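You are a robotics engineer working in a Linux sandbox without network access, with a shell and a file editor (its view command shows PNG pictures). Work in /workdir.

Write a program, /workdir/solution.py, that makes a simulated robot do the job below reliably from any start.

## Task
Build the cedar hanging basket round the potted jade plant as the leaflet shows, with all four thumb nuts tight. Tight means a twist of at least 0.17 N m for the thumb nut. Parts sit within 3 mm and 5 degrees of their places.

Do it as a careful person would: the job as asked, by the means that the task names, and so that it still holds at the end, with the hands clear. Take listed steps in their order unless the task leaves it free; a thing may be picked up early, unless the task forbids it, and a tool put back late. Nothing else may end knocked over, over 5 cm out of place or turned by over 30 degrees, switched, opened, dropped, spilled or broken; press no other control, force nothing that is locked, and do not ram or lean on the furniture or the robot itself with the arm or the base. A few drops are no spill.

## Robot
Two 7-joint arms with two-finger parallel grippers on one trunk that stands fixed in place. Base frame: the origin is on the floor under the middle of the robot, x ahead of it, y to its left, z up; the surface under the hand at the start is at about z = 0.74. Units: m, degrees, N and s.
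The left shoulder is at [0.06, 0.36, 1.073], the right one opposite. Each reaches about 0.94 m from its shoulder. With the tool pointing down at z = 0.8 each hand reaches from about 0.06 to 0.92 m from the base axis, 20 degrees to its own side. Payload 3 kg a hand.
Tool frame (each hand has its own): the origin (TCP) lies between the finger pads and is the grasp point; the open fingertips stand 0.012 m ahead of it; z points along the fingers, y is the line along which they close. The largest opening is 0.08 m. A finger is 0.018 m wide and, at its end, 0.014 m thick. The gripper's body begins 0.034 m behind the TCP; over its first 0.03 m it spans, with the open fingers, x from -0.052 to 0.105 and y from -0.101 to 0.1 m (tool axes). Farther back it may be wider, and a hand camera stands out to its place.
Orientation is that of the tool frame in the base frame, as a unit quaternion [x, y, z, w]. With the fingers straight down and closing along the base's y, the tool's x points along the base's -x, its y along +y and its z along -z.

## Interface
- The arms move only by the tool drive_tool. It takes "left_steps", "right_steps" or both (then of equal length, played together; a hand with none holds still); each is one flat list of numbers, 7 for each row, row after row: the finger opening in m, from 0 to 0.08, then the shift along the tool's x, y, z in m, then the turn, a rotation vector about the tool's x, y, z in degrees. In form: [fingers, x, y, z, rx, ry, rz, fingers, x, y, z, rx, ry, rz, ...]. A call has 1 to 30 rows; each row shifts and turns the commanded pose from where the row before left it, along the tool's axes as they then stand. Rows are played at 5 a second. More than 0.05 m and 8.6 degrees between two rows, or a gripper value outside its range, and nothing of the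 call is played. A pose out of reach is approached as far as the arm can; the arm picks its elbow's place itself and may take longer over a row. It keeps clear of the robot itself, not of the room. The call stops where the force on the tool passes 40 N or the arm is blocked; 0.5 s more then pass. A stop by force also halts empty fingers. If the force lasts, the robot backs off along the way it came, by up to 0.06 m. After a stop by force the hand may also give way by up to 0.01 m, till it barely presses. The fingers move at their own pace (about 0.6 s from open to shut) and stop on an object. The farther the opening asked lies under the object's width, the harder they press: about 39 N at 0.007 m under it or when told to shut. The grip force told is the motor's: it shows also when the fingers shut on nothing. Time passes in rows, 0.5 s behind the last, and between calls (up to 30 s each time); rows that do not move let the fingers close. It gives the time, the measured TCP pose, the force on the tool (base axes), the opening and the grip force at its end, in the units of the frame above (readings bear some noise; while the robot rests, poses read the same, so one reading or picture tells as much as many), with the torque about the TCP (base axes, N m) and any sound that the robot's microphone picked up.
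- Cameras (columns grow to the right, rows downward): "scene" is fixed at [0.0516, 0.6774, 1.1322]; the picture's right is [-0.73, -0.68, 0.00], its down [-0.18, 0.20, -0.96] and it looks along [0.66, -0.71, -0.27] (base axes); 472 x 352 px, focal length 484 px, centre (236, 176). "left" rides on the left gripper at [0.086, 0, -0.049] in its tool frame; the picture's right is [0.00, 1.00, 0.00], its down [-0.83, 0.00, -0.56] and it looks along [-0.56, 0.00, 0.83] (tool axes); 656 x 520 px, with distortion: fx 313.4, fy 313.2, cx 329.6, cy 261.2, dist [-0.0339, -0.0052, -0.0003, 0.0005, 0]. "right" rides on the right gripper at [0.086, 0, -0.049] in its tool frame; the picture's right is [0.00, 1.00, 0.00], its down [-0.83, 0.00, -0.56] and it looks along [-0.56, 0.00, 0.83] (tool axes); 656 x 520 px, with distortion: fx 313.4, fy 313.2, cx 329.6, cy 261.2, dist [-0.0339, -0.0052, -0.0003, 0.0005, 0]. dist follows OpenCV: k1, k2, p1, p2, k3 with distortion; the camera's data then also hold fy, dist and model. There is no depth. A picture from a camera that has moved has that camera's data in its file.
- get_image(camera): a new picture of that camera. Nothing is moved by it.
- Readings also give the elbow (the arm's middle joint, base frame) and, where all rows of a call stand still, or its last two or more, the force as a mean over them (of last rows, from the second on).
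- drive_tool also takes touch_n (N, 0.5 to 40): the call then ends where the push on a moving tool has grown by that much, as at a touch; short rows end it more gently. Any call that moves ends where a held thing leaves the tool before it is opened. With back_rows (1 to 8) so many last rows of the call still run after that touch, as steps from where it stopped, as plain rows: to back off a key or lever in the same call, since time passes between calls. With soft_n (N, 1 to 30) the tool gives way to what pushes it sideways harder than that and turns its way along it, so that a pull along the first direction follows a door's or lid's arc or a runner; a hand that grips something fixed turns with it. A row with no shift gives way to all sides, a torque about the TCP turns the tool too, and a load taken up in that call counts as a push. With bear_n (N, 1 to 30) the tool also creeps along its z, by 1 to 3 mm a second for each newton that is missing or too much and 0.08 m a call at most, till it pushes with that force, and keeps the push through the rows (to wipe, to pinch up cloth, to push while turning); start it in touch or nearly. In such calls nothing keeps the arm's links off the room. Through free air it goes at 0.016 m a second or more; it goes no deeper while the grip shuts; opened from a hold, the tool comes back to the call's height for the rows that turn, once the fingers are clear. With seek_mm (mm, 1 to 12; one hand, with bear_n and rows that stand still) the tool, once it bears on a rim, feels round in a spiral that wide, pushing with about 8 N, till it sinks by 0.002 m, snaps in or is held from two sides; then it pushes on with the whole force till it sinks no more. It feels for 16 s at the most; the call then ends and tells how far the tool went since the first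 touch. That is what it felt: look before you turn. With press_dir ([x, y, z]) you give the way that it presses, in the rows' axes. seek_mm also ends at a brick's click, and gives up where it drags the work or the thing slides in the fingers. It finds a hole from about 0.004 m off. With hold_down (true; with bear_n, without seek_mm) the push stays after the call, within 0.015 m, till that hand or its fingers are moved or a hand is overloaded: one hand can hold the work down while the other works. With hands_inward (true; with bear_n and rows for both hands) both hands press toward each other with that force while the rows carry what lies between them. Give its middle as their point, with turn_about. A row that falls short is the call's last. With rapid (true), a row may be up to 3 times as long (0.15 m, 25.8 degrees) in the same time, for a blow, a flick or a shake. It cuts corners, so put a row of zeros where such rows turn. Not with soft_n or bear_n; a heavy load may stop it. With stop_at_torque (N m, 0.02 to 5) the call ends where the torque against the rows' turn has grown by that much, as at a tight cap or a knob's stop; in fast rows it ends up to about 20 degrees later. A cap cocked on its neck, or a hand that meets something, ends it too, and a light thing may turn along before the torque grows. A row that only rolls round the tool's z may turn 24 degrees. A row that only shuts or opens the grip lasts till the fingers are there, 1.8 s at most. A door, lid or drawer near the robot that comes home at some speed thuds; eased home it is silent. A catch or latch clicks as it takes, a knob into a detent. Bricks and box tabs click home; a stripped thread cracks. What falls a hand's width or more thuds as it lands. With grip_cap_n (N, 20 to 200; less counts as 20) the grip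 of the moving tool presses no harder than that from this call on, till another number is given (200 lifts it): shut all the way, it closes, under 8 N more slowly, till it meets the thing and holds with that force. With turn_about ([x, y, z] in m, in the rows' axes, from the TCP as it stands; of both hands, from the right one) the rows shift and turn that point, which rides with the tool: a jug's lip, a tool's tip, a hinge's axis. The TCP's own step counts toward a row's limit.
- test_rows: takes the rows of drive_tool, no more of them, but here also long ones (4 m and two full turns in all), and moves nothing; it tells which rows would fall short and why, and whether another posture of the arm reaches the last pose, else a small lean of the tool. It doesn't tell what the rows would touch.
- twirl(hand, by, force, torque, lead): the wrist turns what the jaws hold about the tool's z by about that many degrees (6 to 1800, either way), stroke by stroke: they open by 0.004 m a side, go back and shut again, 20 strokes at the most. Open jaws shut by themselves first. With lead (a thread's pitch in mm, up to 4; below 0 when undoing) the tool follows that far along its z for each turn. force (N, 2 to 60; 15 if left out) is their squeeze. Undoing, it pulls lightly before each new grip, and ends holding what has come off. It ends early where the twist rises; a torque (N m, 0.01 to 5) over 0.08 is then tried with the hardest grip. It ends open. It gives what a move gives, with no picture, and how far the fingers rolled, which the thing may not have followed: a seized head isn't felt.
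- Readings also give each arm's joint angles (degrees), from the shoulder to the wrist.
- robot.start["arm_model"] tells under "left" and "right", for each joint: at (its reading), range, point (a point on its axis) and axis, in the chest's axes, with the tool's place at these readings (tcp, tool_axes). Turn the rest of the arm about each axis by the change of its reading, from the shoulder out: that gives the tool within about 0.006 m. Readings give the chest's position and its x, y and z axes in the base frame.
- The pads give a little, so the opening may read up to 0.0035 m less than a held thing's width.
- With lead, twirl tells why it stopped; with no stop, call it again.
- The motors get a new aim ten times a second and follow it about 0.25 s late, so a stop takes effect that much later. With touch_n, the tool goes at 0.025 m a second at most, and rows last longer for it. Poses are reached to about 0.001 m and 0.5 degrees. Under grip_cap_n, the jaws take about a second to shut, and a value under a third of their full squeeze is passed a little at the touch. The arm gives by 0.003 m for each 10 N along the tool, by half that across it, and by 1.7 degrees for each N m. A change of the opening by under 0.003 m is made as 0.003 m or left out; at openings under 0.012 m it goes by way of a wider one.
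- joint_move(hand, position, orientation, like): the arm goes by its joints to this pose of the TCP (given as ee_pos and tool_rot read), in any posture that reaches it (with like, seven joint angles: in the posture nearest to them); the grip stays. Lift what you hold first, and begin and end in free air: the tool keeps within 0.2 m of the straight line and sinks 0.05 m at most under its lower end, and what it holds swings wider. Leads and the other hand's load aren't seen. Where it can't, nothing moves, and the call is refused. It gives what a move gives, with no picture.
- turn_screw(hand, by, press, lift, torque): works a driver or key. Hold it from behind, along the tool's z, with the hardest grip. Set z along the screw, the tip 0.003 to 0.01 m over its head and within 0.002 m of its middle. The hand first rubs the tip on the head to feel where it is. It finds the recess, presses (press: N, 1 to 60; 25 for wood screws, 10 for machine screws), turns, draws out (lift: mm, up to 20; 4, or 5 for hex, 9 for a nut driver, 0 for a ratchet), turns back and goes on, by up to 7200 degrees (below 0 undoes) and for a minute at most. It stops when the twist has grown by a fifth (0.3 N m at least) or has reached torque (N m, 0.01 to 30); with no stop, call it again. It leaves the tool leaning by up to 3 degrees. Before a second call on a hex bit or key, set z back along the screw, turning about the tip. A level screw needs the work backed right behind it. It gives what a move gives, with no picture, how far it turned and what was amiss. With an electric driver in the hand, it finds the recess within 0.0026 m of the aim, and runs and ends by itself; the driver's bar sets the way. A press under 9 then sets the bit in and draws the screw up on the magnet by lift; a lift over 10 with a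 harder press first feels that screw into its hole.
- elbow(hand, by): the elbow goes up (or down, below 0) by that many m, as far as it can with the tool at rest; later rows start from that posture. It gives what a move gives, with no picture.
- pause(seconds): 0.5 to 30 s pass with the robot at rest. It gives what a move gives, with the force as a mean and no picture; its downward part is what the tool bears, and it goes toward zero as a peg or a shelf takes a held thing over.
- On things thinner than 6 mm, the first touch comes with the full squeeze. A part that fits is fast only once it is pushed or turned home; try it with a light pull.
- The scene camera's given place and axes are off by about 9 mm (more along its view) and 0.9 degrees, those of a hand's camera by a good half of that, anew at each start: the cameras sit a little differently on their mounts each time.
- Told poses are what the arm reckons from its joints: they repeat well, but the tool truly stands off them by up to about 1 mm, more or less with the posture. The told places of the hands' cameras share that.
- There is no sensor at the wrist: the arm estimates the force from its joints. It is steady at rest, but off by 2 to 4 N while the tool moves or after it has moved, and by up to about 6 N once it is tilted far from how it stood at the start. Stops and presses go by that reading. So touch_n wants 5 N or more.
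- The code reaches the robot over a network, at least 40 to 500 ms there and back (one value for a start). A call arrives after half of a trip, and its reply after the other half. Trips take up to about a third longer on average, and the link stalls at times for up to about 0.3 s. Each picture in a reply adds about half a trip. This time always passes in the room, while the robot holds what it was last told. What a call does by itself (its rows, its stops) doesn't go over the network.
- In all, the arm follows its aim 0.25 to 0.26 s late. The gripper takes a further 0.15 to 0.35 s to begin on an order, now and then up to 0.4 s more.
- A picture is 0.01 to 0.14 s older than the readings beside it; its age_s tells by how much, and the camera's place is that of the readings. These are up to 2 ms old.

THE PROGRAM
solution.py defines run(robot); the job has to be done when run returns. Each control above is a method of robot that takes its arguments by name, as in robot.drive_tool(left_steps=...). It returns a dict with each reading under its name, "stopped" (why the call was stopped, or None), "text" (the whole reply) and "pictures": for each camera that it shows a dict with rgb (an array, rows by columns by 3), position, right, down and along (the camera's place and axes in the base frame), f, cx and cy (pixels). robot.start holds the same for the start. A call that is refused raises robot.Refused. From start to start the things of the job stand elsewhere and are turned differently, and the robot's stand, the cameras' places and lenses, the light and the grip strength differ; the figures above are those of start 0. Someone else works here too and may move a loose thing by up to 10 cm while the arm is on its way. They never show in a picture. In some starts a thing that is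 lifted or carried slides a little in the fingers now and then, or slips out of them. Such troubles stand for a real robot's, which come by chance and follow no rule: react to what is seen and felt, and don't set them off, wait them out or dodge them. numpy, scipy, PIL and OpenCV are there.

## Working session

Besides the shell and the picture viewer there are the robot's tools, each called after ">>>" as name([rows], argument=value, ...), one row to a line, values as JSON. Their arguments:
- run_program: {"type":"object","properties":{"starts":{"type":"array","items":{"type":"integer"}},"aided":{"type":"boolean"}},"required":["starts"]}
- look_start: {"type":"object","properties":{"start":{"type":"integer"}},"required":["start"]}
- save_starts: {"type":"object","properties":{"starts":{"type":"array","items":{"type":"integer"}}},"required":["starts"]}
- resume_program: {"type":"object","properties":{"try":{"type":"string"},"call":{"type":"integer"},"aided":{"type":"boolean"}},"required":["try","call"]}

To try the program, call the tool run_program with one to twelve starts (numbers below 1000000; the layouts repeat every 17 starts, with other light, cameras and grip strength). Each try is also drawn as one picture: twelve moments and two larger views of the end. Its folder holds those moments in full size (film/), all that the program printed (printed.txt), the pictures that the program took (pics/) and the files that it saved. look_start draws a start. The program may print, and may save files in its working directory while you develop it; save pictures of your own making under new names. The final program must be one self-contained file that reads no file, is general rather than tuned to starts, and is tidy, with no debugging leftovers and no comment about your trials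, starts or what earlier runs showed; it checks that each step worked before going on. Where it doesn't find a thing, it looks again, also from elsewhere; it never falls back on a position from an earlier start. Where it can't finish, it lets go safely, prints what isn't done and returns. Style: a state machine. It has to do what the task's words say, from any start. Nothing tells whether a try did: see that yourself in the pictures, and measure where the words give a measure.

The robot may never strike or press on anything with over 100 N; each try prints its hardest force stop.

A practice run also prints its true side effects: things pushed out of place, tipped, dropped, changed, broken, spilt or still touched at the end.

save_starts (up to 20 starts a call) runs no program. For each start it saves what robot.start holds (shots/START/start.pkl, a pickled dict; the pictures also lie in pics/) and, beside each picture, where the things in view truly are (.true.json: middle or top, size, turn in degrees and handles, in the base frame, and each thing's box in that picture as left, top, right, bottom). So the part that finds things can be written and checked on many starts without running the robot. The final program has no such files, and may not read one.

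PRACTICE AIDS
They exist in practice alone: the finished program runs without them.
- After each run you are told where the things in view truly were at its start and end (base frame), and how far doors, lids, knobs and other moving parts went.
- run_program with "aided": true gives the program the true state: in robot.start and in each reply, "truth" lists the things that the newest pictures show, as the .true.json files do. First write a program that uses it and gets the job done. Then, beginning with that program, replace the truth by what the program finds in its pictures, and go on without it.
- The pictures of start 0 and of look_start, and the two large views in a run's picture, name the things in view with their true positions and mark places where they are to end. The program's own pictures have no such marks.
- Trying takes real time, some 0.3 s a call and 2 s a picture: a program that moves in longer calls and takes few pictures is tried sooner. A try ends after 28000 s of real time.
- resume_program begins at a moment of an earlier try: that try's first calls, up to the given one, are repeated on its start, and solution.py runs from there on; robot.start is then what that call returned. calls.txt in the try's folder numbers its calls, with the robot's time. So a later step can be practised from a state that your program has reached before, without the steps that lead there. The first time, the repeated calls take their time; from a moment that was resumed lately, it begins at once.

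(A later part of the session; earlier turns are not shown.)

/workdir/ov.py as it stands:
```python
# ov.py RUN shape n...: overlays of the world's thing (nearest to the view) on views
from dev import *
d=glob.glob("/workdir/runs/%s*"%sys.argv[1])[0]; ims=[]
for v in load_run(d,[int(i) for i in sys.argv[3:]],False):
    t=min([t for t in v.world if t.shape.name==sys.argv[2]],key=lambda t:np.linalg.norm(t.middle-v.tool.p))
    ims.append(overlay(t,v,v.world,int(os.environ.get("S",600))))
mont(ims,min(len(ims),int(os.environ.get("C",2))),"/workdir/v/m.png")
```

```bash
cd /workdir && cat lg.sh; ls runs/037_start2045 | head -50; grep -n "STATE\|TROUBLE\|PERFORM\|BUILD_IN\|STOP" runs/037_start2045/log.txt | cut -c1-220
```

```text
#!/bin/bash
# lg.sh RUN [from-time to-time] [-v]: condensed log
d=$(ls -d runs/$1 runs/$1* 2>/dev/null | head -1); a=${2:-0}; b=${3:-99999}
if [ "$4" == "-v" ]; then awk -v a=$a -v b=$b '$1>=a && $1<=b' $d/log.txt | cut -c1-210; 
elif [ "$4" == "-f" ]; then awk -v a=$a -v b=$b '$1>=a && $1<=b' $d/log.txt | awk '!($2=="." && $0 !~ /STOP/) && $2!="look"' | sed 's/  */ /g' | cut -c1-210;
else awk -v a=$a -v b=$b '$1>=a && $1<=b' $d/log.txt | grep -E "TROUBLE|PERFORM|BUILD_IN|START_NUT|TIGHTEN|STOP|END|STATE (survey|recover|check)|-> line" | sed 's/  */ /g' | cut -c1-230; fi
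calls.txt
film
film.png
log.txt
pics
printed.txt
s0051.pkl
s0074.pkl
s0090.pkl
s0110.pkl
s0128.pkl
s0138.pkl
s0165.pkl
s0195.pkl
s0223.pkl
s0243.pkl
s0245.pkl
s0293.pkl
s0346.pkl
s0397.pkl
s0451.pkl
s0502.pkl
solution.py
v001.pkl
v002.pkl
v003.pkl
v004.pkl
v005.pkl
v006.pkl
v007.pkl
v008.pkl
v009.pkl
v010.pkl
v011.pkl
v012.pkl
v013.pkl
v014.pkl
v015.pkl
v016.pkl
v017.pkl
v018.pkl
v019.pkl
v020.pkl
v021.pkl
v022.pkl
v023.pkl
v024.pkl
v025.pkl
v026.pkl
v027.pkl
3:    0.0 STATE survey call 0
68:   77.4 STATE upright call 51
69:   77.4 STATE site call 51
70:   77.4 PERFORM left BUILD nut [ 0.5409 -0.1496  0.7483] yaw 0 -> [ 0.39   -0.15    0.7483] yaw 0 open 0.035
106:  129.3 STATE site call 74
107:  129.3 PERFORM left BUILD nut [ 0.5729 -0.2129  0.7483] yaw -0 -> [ 0.39   -0.21    0.7483] yaw -0 open 0.035
136:  154.3 STATE site call 90
137:  154.3 PERFORM right BUILD slat [0.4182 0.0057 0.7503] yaw 47 -> [0.42   0.03   0.7503] yaw 77 open 0.032
170:  188.4 STATE site call 110
171:  188.4 PERFORM right BUILD nut [ 0.4487 -0.1126  0.7483] yaw 0 -> [ 0.39   -0.3     0.7483] yaw 0 open 0.035
197:  211.0     . 125 r [ 0.3909 -0.301   0.7585] yaw 100.0 tilt 14.2 F [ 1.2 -1.9 -0.2] Tz 0.06 w 0.0244 g21 q [   8   17    7  157   67   13 -152] el -0.01 STOP stopped in row 5 (right hand): the force on the tool chan
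202:  214.6 STATE site call 128
203:  214.6 PERFORM right SLIDE floor [ 0.7093 -0.1274  0.7403] yaw 87 -> [ 0.57   -0.14    0.7403] yaw 85 open 0.032
220:  235.5 STATE site call 138
221:  235.5 STATE slats call 138
222:  235.5 BUILD_IN left BUILD slat [0.42   0.0302 0.7503] yaw 76 -> [ 0.4909 -0.133   0.7819] yaw 85 open 0.032
277:  281.4 STATE slats call 165
278:  281.4 BUILD_IN right BUILD slat [0.5665 0.1104 0.7503] yaw 67 -> [ 0.6514 -0.1458  0.7818] yaw 85 open 0.032
336:  333.9 STATE slats call 195
337:  333.9 BUILD_IN left BUILD slat [0.7825 0.1742 0.7503] yaw 97 -> [ 0.5774 -0.0601  0.8018] yaw 175 open 0.032
393:  385.9 STATE slats call 223
394:  385.9 PERFORM right BUILD plant [ 0.5785 -0.3168  0.7403] yaw 78 -> [ 0.48   -0.42    0.7403] yaw 78 open 0.040
430:  420.1 TROUBLE the plant is not where it should be | slats:2465 build:2461 perform:2115 set_down:2103 recognise:2018
431:  420.1 STATE recover call 243
434:  423.7 STATE survey call 245
483:  501.0 TROUBLE not found: plant | survey:2430
497:  501.0 STATE recover call 293
498:  501.0 STATE survey call 293
552:  592.1 TROUBLE not found: plant | survey:2430
566:  592.1 STATE recover call 346
567:  592.1 STATE survey call 346
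619:  681.1 TROUBLE not found: plant | survey:2430
633:  681.1 STATE recover call 397
634:  681.1 STATE survey call 397
689:  774.7 TROUBLE not found: plant | survey:2430
703:  774.7 STATE recover call 451
704:  774.7 STATE survey call 451
756:  863.7 TROUBLE not found: plant | survey:2430
770:  863.7 STATE stop call 502
```

View /workdir/runs/037_start2045/film.png

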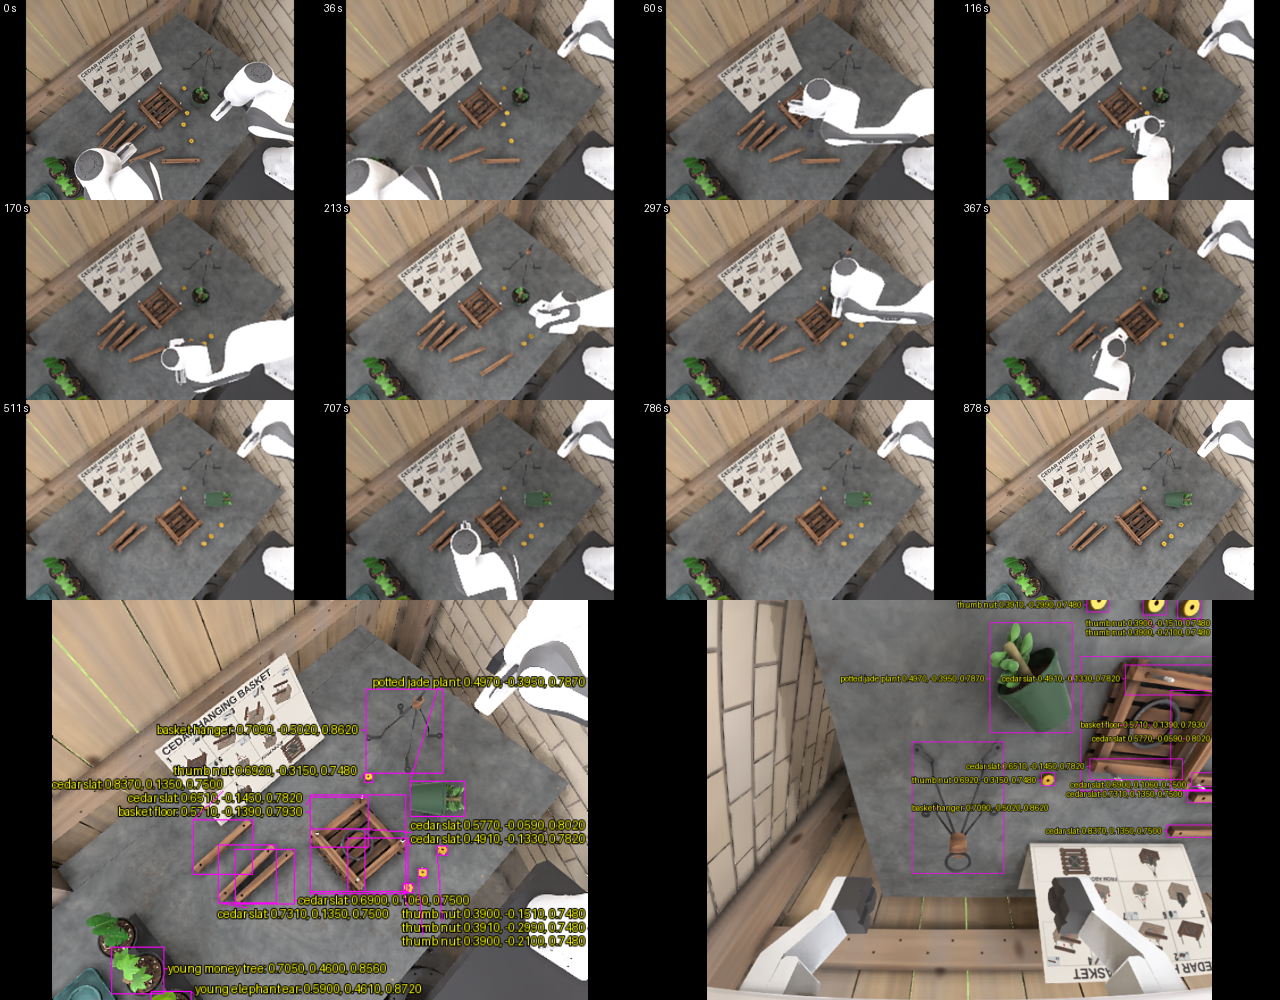

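```bash
cd /workdir && ./lg.sh 037_start2045 385 424 -v | cut -c1-260; sed -n 1,140p src/30_skills.py
```

```text
  385.9     . 222 l [ 0.5815 -0.0599  0.8688] yaw 175.3 tilt 14.6 F [ 1.6 -1.9  0.2] Tz 0.06 w 0.0315 g0 q [  30   32   10  108  -27   30 -125] el 0.03   
  385.9   look 62 left
  385.9       fit floor [62] 0.83/309 by [-0.  -0.2  0. ] [ 0.  0. -0.] 
  385.9       fit floor [62] 0.79/251 by [-0.  -0.  -0.1] [0. 0. 0.] 
  385.9       fit slat [62] 0.95/43 by [-0.5  0.   0.5] [ 0.2 -0.3 -0. ] 
  385.9       fit slat [62] 0.95/42 by [-0.  0.  0.] [ 0.1 -0.   0. ] 
  385.9 STATE slats call 223
  385.9 PERFORM right BUILD plant [ 0.5785 -0.3168  0.7403] yaw 78 -> [ 0.48   -0.42    0.7403] yaw 78 open 0.040
  387.4     . 224 l [ 0.5813 -0.0597  0.8691] yaw 175.3 tilt 14.6 F [ 0.6 -2.5  0.4] Tz 0.02 w 0.0315 g0 q [  40   32   -1  109  -17   28 -131] el -0.00   
  390.8     . 225 l [0.5662 0.1499 0.9704] yaw -115.3 tilt 8.9 F [ 0.3 -1.3  0.5] Tz -0.02 w 0.0315 g0 q [ 38   7 -14 126 -10  48 -84] el -0.01   
  392.1     . 226 l [0.5663 0.1499 0.9705] yaw -115.3 tilt 8.9 F [ 0.3 -0.7  1.4] Tz -0.05 w 0.0315 g0 q [ 29   7  -4 126 -11  48 -83] el -0.00   
  395.9     . 227 l [0.5431 0.4529 1.1174] yaw -15.5 tilt 1.1 F [ 0.9 -1.2  0.2] Tz -0.06 w 0.0315 g0 q [  9 -11 -18 124  -4  68 -23] el 0.02   
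  397.1     . 228 l [0.5429 0.4528 1.117 ] yaw -15.5 tilt 1.1 F [-0.2 -0.5 -0.2] Tz -0.01 w 0.0315 g0 q [ -9 -11  -2 124  -1  68 -26] el 0.00   
  398.7     . 229 l [0.5401 0.4997 1.1403] yaw -0.2 tilt 0.1 F [-0.2 -2.2 -1.3] Tz 0.05 w 0.0315 g0 q [-12 -11  -4 120  -1  70 -16] el 0.00   
  401.6     . 230 r [ 0.5793 -0.3172  0.9295] yaw -11.6 tilt 0.2 F [ 1.3 -1.3 -0.7] Tz -0.01 w 0.0395 g0 q [ -4   7   9 133  -2  40  18] el -0.01   
  401.6   look 63 right
  401.6       fit plant [63] 0.82/56 by [-0.4 -0.2  0. ] [ 0.  0. -0.] 
  401.6       fit plant [63] 0.82/56 by [-0.4 -0.2  0. ] [ 0.  0. -0.] 
  401.6       fit plant [63] 0.80/56 by [-0.1  0.1  0.4] [ 0.  0. -0.] 
  401.6       fit plant [63] 0.79/56 by [-0.1  0.   0.1] [ 0.  0. -0.] 
  405.8     . 232 r [ 0.5774 -0.3168  0.87  ] yaw -11.6 tilt 0.2 F [-0.3 -1.3 -0.1] Tz -0.12 w 0.0395 g0 q [ -3  14   8 134  -4  32  19] el -0.01   
  405.8   look 64 right
  405.8       fit plant [64] 0.82/45 by [-0.   0.3  0.3] [ 0.  0. -0.] 
  405.8       fit plant [63, 64] 0.82/101 by [ 0.  -0.1 -0.1] [ 0.  0. -0.] 
  407.4     . 234 r [ 0.5779 -0.3166  0.8702] yaw -11.7 tilt 0.0 F [-0.2 -1.1 -0.1] Tz -0.11 w 0.0166 g21 q [ -3  14   8 134  -4  32  19] el -0.01   
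  409.6     . 235 r [ 0.5781 -0.3172  0.8901] yaw -11.6 tilt 0.2 F [ 0.5 -0.2 -3.9] Tz 0.07 w 0.0166 g21 q [ -4  12   8 133  -3  35  19] el -0.01   
  409.6   look 65 right
  409.6       fit plant held 0.94/48 by [ 0.2 -1.4 -0.8] [-0.6 -0.3 -0. ] 
  409.6       fit plant held 0.94/48 by [ 0.2 -1.5  7. ] [-0.6 -0.3  0. ] 
  409.6       fit plant held 0.94/48 by [ 0.2 -1.5 14.8] [-0.6 -0.3  0. ] 
  412.2     . 237 r [ 0.4801 -0.4193  0.8902] yaw -11.8 tilt 0.8 F [-0.1  0.  -2. ] Tz -0.05 w 0.0082 g21 q [-11  -1   3 151   1  30   3] el 0.00   
  412.2   look 66 right
  412.2       fit plant held 0.40/47 by [10.1 19.5  6.8] [ 8.5 -1.8 -0.1] 
  412.2       fit plant held 0.00/48 by [-2.7 -8.9 -0.9] [-4.   1.4  0. ] 
  412.2       fit plant held 0.00/48 by [ 2.7 -5.2  1.6] [-1.7 -0.5  0. ] 
  414.1     . 239 r [ 0.4744 -0.4208  0.8713] yaw -11.6 tilt 7.8 F [ 0.5 -1.5  2.3] Tz -0.21 w 0.008 g21 q [-11   2   3 152 -17  28  19] el -0.00   
  415.6     . 240 r [ 0.4741 -0.4206  0.8639] yaw -11.6 tilt 7.7 F [ 0.2 -1.   0.3] Tz -0.03 w 0.0078 g21 q [-11   3   3 152 -18  27  20] el -0.00   
  418.5     . 241 r [ 0.4748 -0.4213  0.8832] yaw -11.5 tilt 7.8 F [ 0.3 -1.8 -1.5] Tz -0.18 w 0.0399 g0 q [-11   0   3 152 -16  30  18] el -0.00   
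  420.1     . 242 r [ 0.4746 -0.4209  0.9229] yaw -11.5 tilt 7.8 F [ 0.3 -1.2 -2. ] Tz -0.13 w 0.0399 g0 q [-10  -7   4 151 -12  37  15] el 0.00   
  420.1   look 67 right
  420.1       fit plant [67] 0.13/53 by [4.7 7.2 0. ] [ 0.  0. -0.] 
  420.1       fit plant [67] 0.13/53 by [4.7 7.2 0. ] [ 0.  0. -0.] 
  420.1       fit plant [67] 0.24/54 by [-1.9  5.4 17. ] [-0.6 -2.7  0.2] 
  420.1 TROUBLE the plant is not where it should be | slats:2465 build:2461 perform:2115 set_down:2103 recognise:2018
  420.1 STATE recover call 243
  422.1     . 244 r [ 0.4741 -0.4209  0.9433] yaw -11.5 tilt 7.8 F [ 1.2 -1.8 -2.5] Tz -0.12 w 0.0479 g0 q [-10 -10   3 151 -11  40  14] el 0.00   
  423.7     . 245 r [ 0.4747 -0.4207  0.9825] yaw -11.5 tilt 7.8 F [ 0.7  0.5 -1.4] Tz -0.21 w 0.0479 g0 q [ -9 -14   3 148 -10  47  12] el 0.00   
  423.7 STATE survey call 245


# ---------------------------------------------------------------- handling things

IN_HAND = {SLAT: (0.003, 0.0004, 0.002, 1.0, 4.0, 1.0), PLANT: (0.002, 0.001, 0.002, 3.0, 0.7, 0),
           HANGER: (0.002, 0.0004, 0.002, 1.5, 4.0, 2.0), NUT: (0.0007, 0.0003, 0.0015, 0.5, 3.0, 0)}
# The points of a part that lead the way onto the rods or into the ring, and how well they have to be lined up.
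LEADS = {SLAT: (np.array([[-ROD_OFFSET, 0, -0.01], [ROD_OFFSET, 0, -0.01]]), 0.0011), PLANT: (np.zeros((1, 3)), 0.0012),
         HANGER: (CORNERS, 0.0011), NUT: (np.array([[0, 0, -0.008]]), 0.0007)}
THREAD_TURN = 6 * 360                 # a nut meets its seat after about so many degrees
FULL_TWIST = 0.36                     # N m; about all that the pads can pass on to a nut
PROOF_TWIST = 0.22                    # N m; a nut that bears this is tight


class Hands:
    """What the hands do. Each skill checks its result and raises Trouble if it is not as it should be."""

    def __init__(self, world):
        self.world = world
        self.lay = None               # how the thing that was taken last lay before

    # ------------------------------------------------------------ going and looking

    def follow_route(self, arm, tool):
        *corners, tool = self.world.route(arm, tool)
        arm.cruise(*corners)
        if corners[-1].gap(tool)[0] > 0.001:
            arm.cruise(tool)

    def park(self, arm):
        if arm.pose.gap(arm.parking)[0] > 0.02:
            self.follow_route(arm, arm.parking)

    def travel(self, arm, tool):
        for other in self.world.arms:
            if other is not arm:
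                self.park(other)
        self.follow_route(arm, tool)

    def locate(self, thing, views, give=STANDING, material=None):
        """Fits a thing to the views, of which the last one has to show it; in the end only by one material, if given."""
        before, scene = thing.pose, self.world.standing
        share, count = fit(thing, views[-1:], scene, give, (0.008, 0.004, 0.002), riders=thing.slats(scene))
        if share < 0.4 or count < 10:
            thing.pose = before
            raise Trouble("the %s is not where it should be" % thing.shape.name)
        fit(thing, views, scene, give, (0.003, 0.0015), material)

    def recognise(self, part, view):
        """Finds out from a close view where and which way up a loose part lies."""
        if not Finder([view], self.world.level).recognise(part, self.world.standing, 0.45):
            raise Trouble("the %s is not where it should be" % part.shape.name)

    def measure_load(self, arm, view):
        """Fits the load's pose in the hand anew. Returns how far it has sunk in the fingers, or None if it is not seen."""
        load, before, trials = arm.load, arm.load.pose, []
        for sag in (0.0, 0.008, 0.016):
            load.pose = before.raised(-sag)
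            share, _ = fit(load, [view], self.world.standing, IN_HAND[load.shape], (0.008, 0.004, 0.002, 0.0015), frame=view.tool)
            trials.append(Trial(share - 10 * sag, load.pose))
        best = max(trials, key=lambda trial: trial.share)
        load.pose = best.pose if best.share > 0.35 else before
        view.held = [Thing(load.shape, load.pose)]
        return arm.pose.p[2] - (best.pose @ before.inverse())(arm.pose.p)[2] if best.share > 0.35 else None

    def watch(self, arm):
        """A picture that shows the load still well in the hand."""
        view = arm.look()
        sunk = self.measure_load(arm, view)
        if sunk is None or sunk > 0.006:
            raise Trouble("the %s has slid in the hand" % arm.load.shape.name)
        return view

    # ------------------------------------------------------------ taking and letting go

    def reach_for(self, move):
        """Brings the open fingers down to their grip, by eye."""
        arm, thing, grip = move.arm, move.thing, move.grip
        arm.opening, planned = grip.opening, thing.pose
        self.travel(arm, (planned @ grip.pose).raised(HOVER))
        views = [arm.look()]
        if thing.loose and grip.use is not Use.RAKE:
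            self.recognise(thing, views[0])
            if np.any(np.array(planned.gap(thing.pose)) > (0.015, 12)):
                raise Surprise("the %s lies otherwise than was thought" % thing.shape.name)
        give = ANYHOW if thing.upright and thing.pose.tilt > 1 or self.world.perched(thing) else STANDING
        self.locate(thing, views, give)
        for _ in range(2):
            tool = thing.pose @ grip.pose
            if not self.world.room(thing).clear(approach_hulls(arm, tool.raised(0.001), grip.opening), -0.0015):
                raise Trouble("the way to the %s is not free" % thing.shape.name)
            way = [tool.shifted(0.035 * unit(UP - tool.R[2, 1] * tool.R[:, 1])), tool] if len(views) == 1 else [tool]
            if not arm.move(*way, step=0.005, rest=3, touch_n=9):
                raise Trouble("the hand met something on its way to the %s" % thing.shape.name)
            arm.aim = arm.pose
            views.append(arm.look())
            self.locate(thing, views, give)
            if np.all(np.array(arm.pose.gap(thing.pose @ grip.pose)) < (0.0025, 2.0)):
                break

    def grasp(self, arm, width):
        arm.jaws(0.0)
        if abs(arm.width - width) > 0.003:
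            raise Trouble("the fingers did not close on what they should")

    def take(self, move):
        arm, thing = move.arm, move.thing
        self.reach_for(move)
        nominal = move.grip.pose.inverse()
        place = nominal.shifted(((arm.pose.inverse() @ thing.pose).p - nominal.p) * (1, 0, 1))
        self.grasp(arm, move.grip.width)
        self.lay = thing.pose
        arm.load, thing.base, thing.place = thing, arm, place
        arm.go(arm.aim.raised(0.02), step=0.005)
        self.watch(arm)

    def let_go(self, arm, opening):
        """Opens the fingers and draws the hand back up."""
        if arm.load:
            arm.load.rest_on(None)
            arm.load = None
        arm.play([opening, opening] + arm.chain.path(arm.aim, arm.aim.raised(0.02), 0.01))
        arm.go(arm.chain.within(arm.aim.raised(HOVER - 0.02)))

    def tool_for(self, arm, pose):
        """The tool's pose that puts the load at a pose."""
        return pose @ arm.load.place.inverse()

    def set_down(self, arm, goal, opening):
        thing = arm.load
        self.travel(arm, self.tool_for(arm, goal.raised(0.02)))
        if self.measure_load(arm, arm.look()) is not None:
            arm.go(self.tool_for(arm, goal.raised(0.006)))
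        arm.move(arm.aim.raised(goal.p[2] - thing.pose.p[2] - 0.001), step=0.002, rest=1, touch_n=6)
        self.let_go(arm, opening)
        thing.pose = self.world.landing(thing.shape, Pose(thing.pose.p, goal.R))
        self.recognise(thing, arm.look())

    # ------------------------------------------------------------ moving things on the table
```

```bash
cd /workdir && python3 ov.py 037_start2045 plant 64 65 66 67 2>&1 | tail -5; grep -n "23[3-9]\|24[0-2]" runs/037_start2045/calls.txt | sed -n 1,400p | grep -E "^[0-9]+: ?(23[3-9]|24[0-2])" | cut -c1-400
```

```text
233:233 405.9 s get_image
234:234 407.4 s drive_tool
235:235 409.6 s drive_tool
236:236 409.7 s get_image
237:237 412.2 s drive_tool
238:238 412.4 s get_image
239:239 414.1 s drive_tool
240:240 415.6 s drive_tool
241:241 418.5 s drive_tool
242:242 420.1 s drive_tool
```

View /workdir/v/m.png

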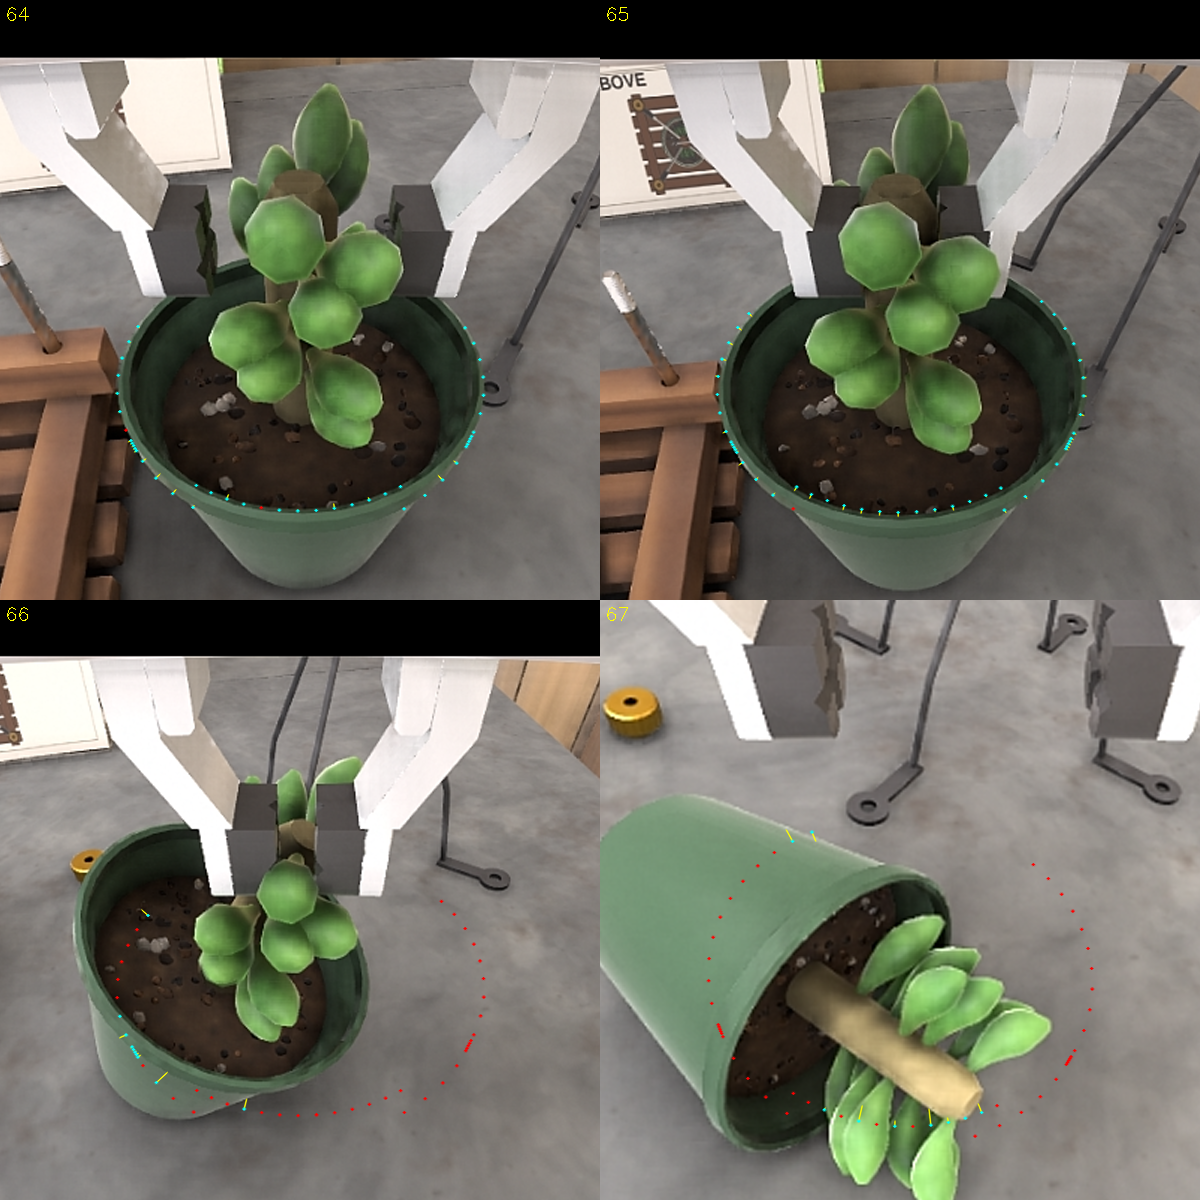

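```bash
cd /workdir; cat src/12_shapes.py
```

```text
# ---------------------------------------------------------------- the things of the job

SLAT_SIDE = 0.02
ROD_OFFSET = 0.08                     # the rods stand at plus or minus this, both ways, from the floor's middle
ROD_TOP = 0.107
BOARD_TOP = 0.012
RAIL_TOP = 0.032
STACK_TOP = RAIL_TOP + 3 * SLAT_SIDE
EYE_THICKNESS = 0.003
NUT_HEIGHT = 0.016
CORNERS = ROD_OFFSET * np.array([[1.0, 1, 0], [-1, 1, 0], [-1, -1, 0], [1, -1, 0]])

# For each material: the map in which it stands out, and by how much at least (grey levels; below 0 if darker).
CONTRASTS = {"wood": ("warm", 14), "brass": ("gold", 9.5), "pot": ("lush", 6), "steel": ("blue", 22),
             "iron": ("red", -10), "hole": ("red", -22), "soil": ("lush", -6)}


def box_surface(low, high, spacing=0.005):
    lines = [np.linspace(a, b, max(2, int(np.ceil((b - a) / spacing)) + 1)) for a, b in zip(low, high)]
    points = np.stack(np.meshgrid(*lines, indexing="ij"), -1).reshape(-1, 3)
    return points[((points == np.array(low)) | (points == np.array(high))).any(1)]


def circle(axis, count):
    """Unit vectors all round an axis."""
    first = unit(np.cross(axis, np.eye(3)[np.argmin(np.abs(axis))]))
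    angles = np.linspace(0, 2 * np.pi, count, endpoint=False)[:, None]
    return np.cos(angles) * first + np.sin(angles) * np.cross(axis, first)


def middles(length, spacing):
    count = max(2, int(round(length / spacing)))
    return (np.arange(count)[:, None] + 0.5) / count


class Block:
    """A box along the axes of its thing."""

    def __init__(self, material, middle, size):
        self.material, self.middle, self.half = material, np.array(middle, float), np.array(size, float) / 2
        points, along, faces = [], [], []
        for i, a, b in np.ndindex(3, 2, 2):
            normals = np.eye(3)[[(i + 1) % 3, (i + 2) % 3]] * [[2 * a - 1], [2 * b - 1]]
            steps = (2 * middles(2 * self.half[i], 0.007) - 1) * np.eye(3)[i]
            points.append(self.middle + (normals.sum(0) + steps) * self.half)
            along += [np.eye(3)[i]] * len(steps)
            faces += [normals] * len(steps)
        self.points, self.along, self.faces = np.vstack(points), np.array(along), np.array(faces)

    def surface(self):
        return box_surface(self.middle - self.half, self.middle + self.half, 0.007)

    def outline(self, eye):
        """Points on the outline as seen from `eye`, the way it runs there, and the way outward."""
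        facing = np.einsum("nfi,ni->nf", self.faces, eye - self.points) > 0
        edge = facing[:, 0] != facing[:, 1]
        return self.points[edge], self.along[edge], self.faces[edge].sum(1)

    def depth(self, eye, rays):
        ends = (self.middle - eye + self.half * [[[-1]], [[1]]]) / rays
        enter, leave = ends.min(0).max(1), ends.max(0).min(1)
        return np.where((enter < leave) & (enter > 0), enter, np.inf)


class Bar:
    """A cylinder or cone from a to b. Seen at a slope under `gloss`, its ends mirror the room and don't count as part of it."""

    def __init__(self, material, a, b, radius, end_radius=None, gloss=0.0):
        self.material, self.a, self.b, self.radius, self.gloss = material, np.array(a, float), np.array(b, float), radius, gloss
        self.length = np.linalg.norm(self.b - self.a)
        self.axis = (self.b - self.a) / self.length
        self.flare = 0.0 if end_radius is None else (end_radius - radius) / self.length
        self.round = circle(self.axis, int(np.clip(radius / 0.0005, 8, 48)))

    def skin(self, along, outward):
        return self.a + along * self.axis + (self.radius + self.flare * along) * outward

    def surface(self):
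        along = np.linspace(0, self.length, int(self.length / 0.007) + 2)
        lids = [self.a + end * self.axis + share * (self.radius + self.flare * end) * self.round[::3]
                for end in (0, self.length) for share in np.arange(0, self.radius - 0.004, 0.008) / self.radius]
        return np.vstack([self.skin(s, self.round) for s in along] + lids)

    def outline(self, eye):
        height = (eye - self.a) @ self.axis
        across = eye - self.a - height * self.axis
        limit = self.radius + self.flare * height
        parts = [(np.empty((0, 3)),) * 3]
        if abs(limit) < np.linalg.norm(across):
            cosine = limit / np.linalg.norm(across)
            along = middles(self.length, min(0.007, self.length / 5)) * self.length
            for sine in np.sqrt(1 - cosine ** 2) * np.array([-1, 1]):
                outward = cosine * unit(across) + sine * np.cross(self.axis, unit(across)) + 0 * along
                parts.append((self.skin(along, outward), self.axis + self.flare * outward, outward))
        if self.radius > 0.0025:
            for end, way in ((0.0, -1), (self.length, 1)):
                faces_eye = way * (height - end) > self.gloss * np.linalg.norm(across)
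                outward = self.round[(self.round @ across > limit) != faces_eye]
                parts.append((self.skin(end, outward), np.cross(self.axis, outward), outward + way * self.axis))
        return [np.vstack(column) for column in zip(*parts)]

    def depth(self, eye, rays):
        offset = eye - self.a
        start, rate = offset @ self.axis, rays @ self.axis + 1e-12
        near, far = np.sort((np.array([[0], [self.length]]) - start) / rate, 0)
        radius = self.radius + self.flare * start
        a = 1 - rate ** 2 * (1 + self.flare ** 2)
        b = rays @ offset - rate * (start + self.flare * radius)
        c = offset @ offset - start ** 2 - radius ** 2
        best = np.full(len(rays), np.inf)
        entry = (-b - np.sqrt(np.maximum(b * b - a * c, 0))) / np.where(np.abs(a) < 1e-9, 1e-9, a) + 1e-5
        for t in (np.clip(entry, near, far), near):
            best = np.where((a * t * t + 2 * b * t + c < 0) & (t > 0), t, best)
        return best


class Hole:
    """The mouth of a bore in a flat face."""
    material = "hole"

    def __init__(self, middle, normal, radius):
        self.middle, self.normal, self.radius = np.array(middle, float), np.array(normal, float), radius
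        self.round = circle(self.normal, 16)

    def shown(self, eye):
        return np.full(len(self.round), unit(eye - self.middle) @ self.normal > 0.2)

    def outline(self, eye):
        outward = self.round[self.shown(eye)]
        return self.middle + self.radius * outward, np.cross(self.normal, outward), outward


class Brim(Hole):
    """The inner edge of the pot's rim; its near part stands out against the soil."""
    material = "soil"

    def __init__(self, middle, radius):
        super().__init__(middle, UP, radius)
        self.round = circle(UP, 72)

    def shown(self, eye):
        return self.round @ unit(at_height(eye, 0)) > 0.85


def hoop(material, middle, axis, radius, thickness, count):
    points = np.array(middle) + radius * circle(np.array(axis, float), count)
    return [Bar(material, a, b, thickness / 2) for a, b in zip(points, np.roll(points, 1, 0))]


class Shape:
    """The form of a kind of thing, in its own frame."""

    def __init__(self, name, solids, holes=()):
        self.name, self.solids = name, solids
        self.marks = [part for part in solids if part.material in CONTRASTS] + list(holes)
        self.cloud = np.vstack([part.surface() for part in solids])
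        self.low, self.high = self.cloud.min(0), self.cloud.max(0)
        self.middle = (self.low + self.high) / 2
        self.radius = np.linalg.norm(self.cloud - self.middle, axis=1).max()
        self.tall = self.high[2] - self.low[2] > 0.05


def floor_shape():
    solids = [Block(material, (0, y, (low + high) / 2), (0.199, 0.024, high - low)) for y in np.linspace(-0.08, 0.08, 6)
              for material, low, high in (("shade", 0, BOARD_TOP - 0.0005), ("wood", BOARD_TOP - 0.0005, BOARD_TOP))]
    solids += [Block("wood", (x, 0, RAIL_TOP - SLAT_SIDE / 2), (SLAT_SIDE, 0.2, SLAT_SIDE)) for x in (-0.08, 0.08)]
    solids += hoop("ring", (0, 0, BOARD_TOP + 0.004), UP, 0.045, 0.008, 10)
    for corner in CORNERS:
        solids += [Bar("shank", corner + RAIL_TOP * UP, corner + 0.093 * UP, 0.003),
                   Bar("steel", corner + 0.093 * UP, corner + 0.102 * UP, 0.0031),
                   Bar("steel", corner + 0.102 * UP, corner + ROD_TOP * UP, 0.0031, 0.0022)]
    return Shape("floor", solids)


def hanger_shape():
    solids = KNOB.solids + hoop("loop", 0.2245 * UP, (0, 1, 0), 0.0165, 0.004, 10)
    for corner in CORNERS:
        bends = [r * unit(corner) + z * UP for r, z in ((0.102, 0.003), (0.075, 0.003), (0.066, 0.05), (0.007, 0.172))]
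        solids += [Bar("iron", corner, corner + EYE_THICKNESS * UP, 0.0105), Bar("tab", bends[0], bends[1], 0.003)]
        solids += [Bar("iron", a, b, 0.0018) for a, b in zip(bends[1:], bends[2:])]
    return Shape("hanger", solids)


FLOOR = floor_shape()
KNOB = Shape("knob", [Bar("wood", 0.172 * UP, 0.208 * UP, 0.013)])
HANGER = hanger_shape()
SLAT = Shape("slat", [Block("wood", (0, 0, 0), (0.2, SLAT_SIDE, SLAT_SIDE))],
             [Hole((x, 0, z * SLAT_SIDE / 2), z * UP, 0.00375) for x in (-ROD_OFFSET, ROD_OFFSET) for z in (-1, 1)])
NUT = Shape("nut", [Bar("brass", -0.008 * UP, -0.003 * UP, 0.0079), Bar("brass", -0.003 * UP, 0.0063 * UP, 0.0126),
                    Bar("brass", 0.0063 * UP, 0.008 * UP, 0.0126, 0.0116, 0.27), Bar("mirror", 0.008 * UP, 0.00802 * UP, 0.0116)],
            [Hole(z * NUT_HEIGHT / 2 * UP, z * UP, 0.0032) for z in (-1, 1)])
PLANT = Shape("plant", [Bar("pot wall", 0 * UP, 0.0857 * UP, 0.0355, 0.046), Bar("pot", 0.0857 * UP, 0.0915 * UP, 0.0497),
                        Bar("trunk", 0.092 * UP, 0.14 * UP, 0.008)]
              + [Block("leaves", (0, y, 0.125), (0.036, 0.032, 0.062)) for y in (-0.028, 0.028)], [Brim(0.0915 * UP, 0.0466)])
RAILS = [flat_pose(side * ROD_OFFSET, 0, RAIL_TOP - SLAT_SIDE / 2, 90) for side in (-1, 1)]
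KIT = {FLOOR: 1, SLAT: 6, PLANT: 1, HANGER: 1, NUT: 4}
NUT_TILTS = (67, 90)                  # a nut on its side lies at one of these


def lying(shape, axes, place, level):
    """The pose of a shape that has these axes and touches the table."""
    return Pose(at_height(place, level - (shape.cloud @ axes[2]).min()), axes)


def ways_to_lie(shape, pose, level):
    """The poses in which a part may have come to lie near a pose."""
    turn = spin("z", pose.yaw)
    ways = [(np.eye(3), 0.0)]
    if shape is SLAT:
        ways = product((np.eye(3), spin("x", 90)), np.arange(-0.096, 0.1, 0.012))
    if shape is NUT:
        ways += [(spin("y", 180), 0.0)]
        ways += [(spin("z", yaw) @ spin("y", tilt), 0.0) for tilt in NUT_TILTS for yaw in range(0, 360, 30)]
    return [lying(shape, turn @ axes, pose.p + along * turn[:, 0], level) for axes, along in ways]


class Thing:
    """A part of the kit. It rides on its base: the floor once it is built in, an arm while it is held."""

    def __init__(self, shape, pose, base=None):
        self.shape, self.base = shape, base
        self.pose = pose

    @property
    def pose(self):
        return self.base.pose @ self.place if self.base else self.place

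    @pose.setter
    def pose(self, pose):
        self.place = self.base.pose.inverse() @ pose if self.base else pose

    def rest_on(self, base):
        pose, self.base = self.pose, base
        self.pose = pose

    def slats(self, scene):
        """The slats that ride on it."""
        return [other for other in scene if other.base is self and other.shape is SLAT]

    @property
    def loose(self):
        return self.base is None and self.shape is not FLOOR

    @property
    def upright(self):
        return self.pose.tilt < 30

    @property
    def middle(self):
        return self.pose(self.shape.middle)

    @property
    def cloud(self):
        return self.pose(self.shape.cloud)
```

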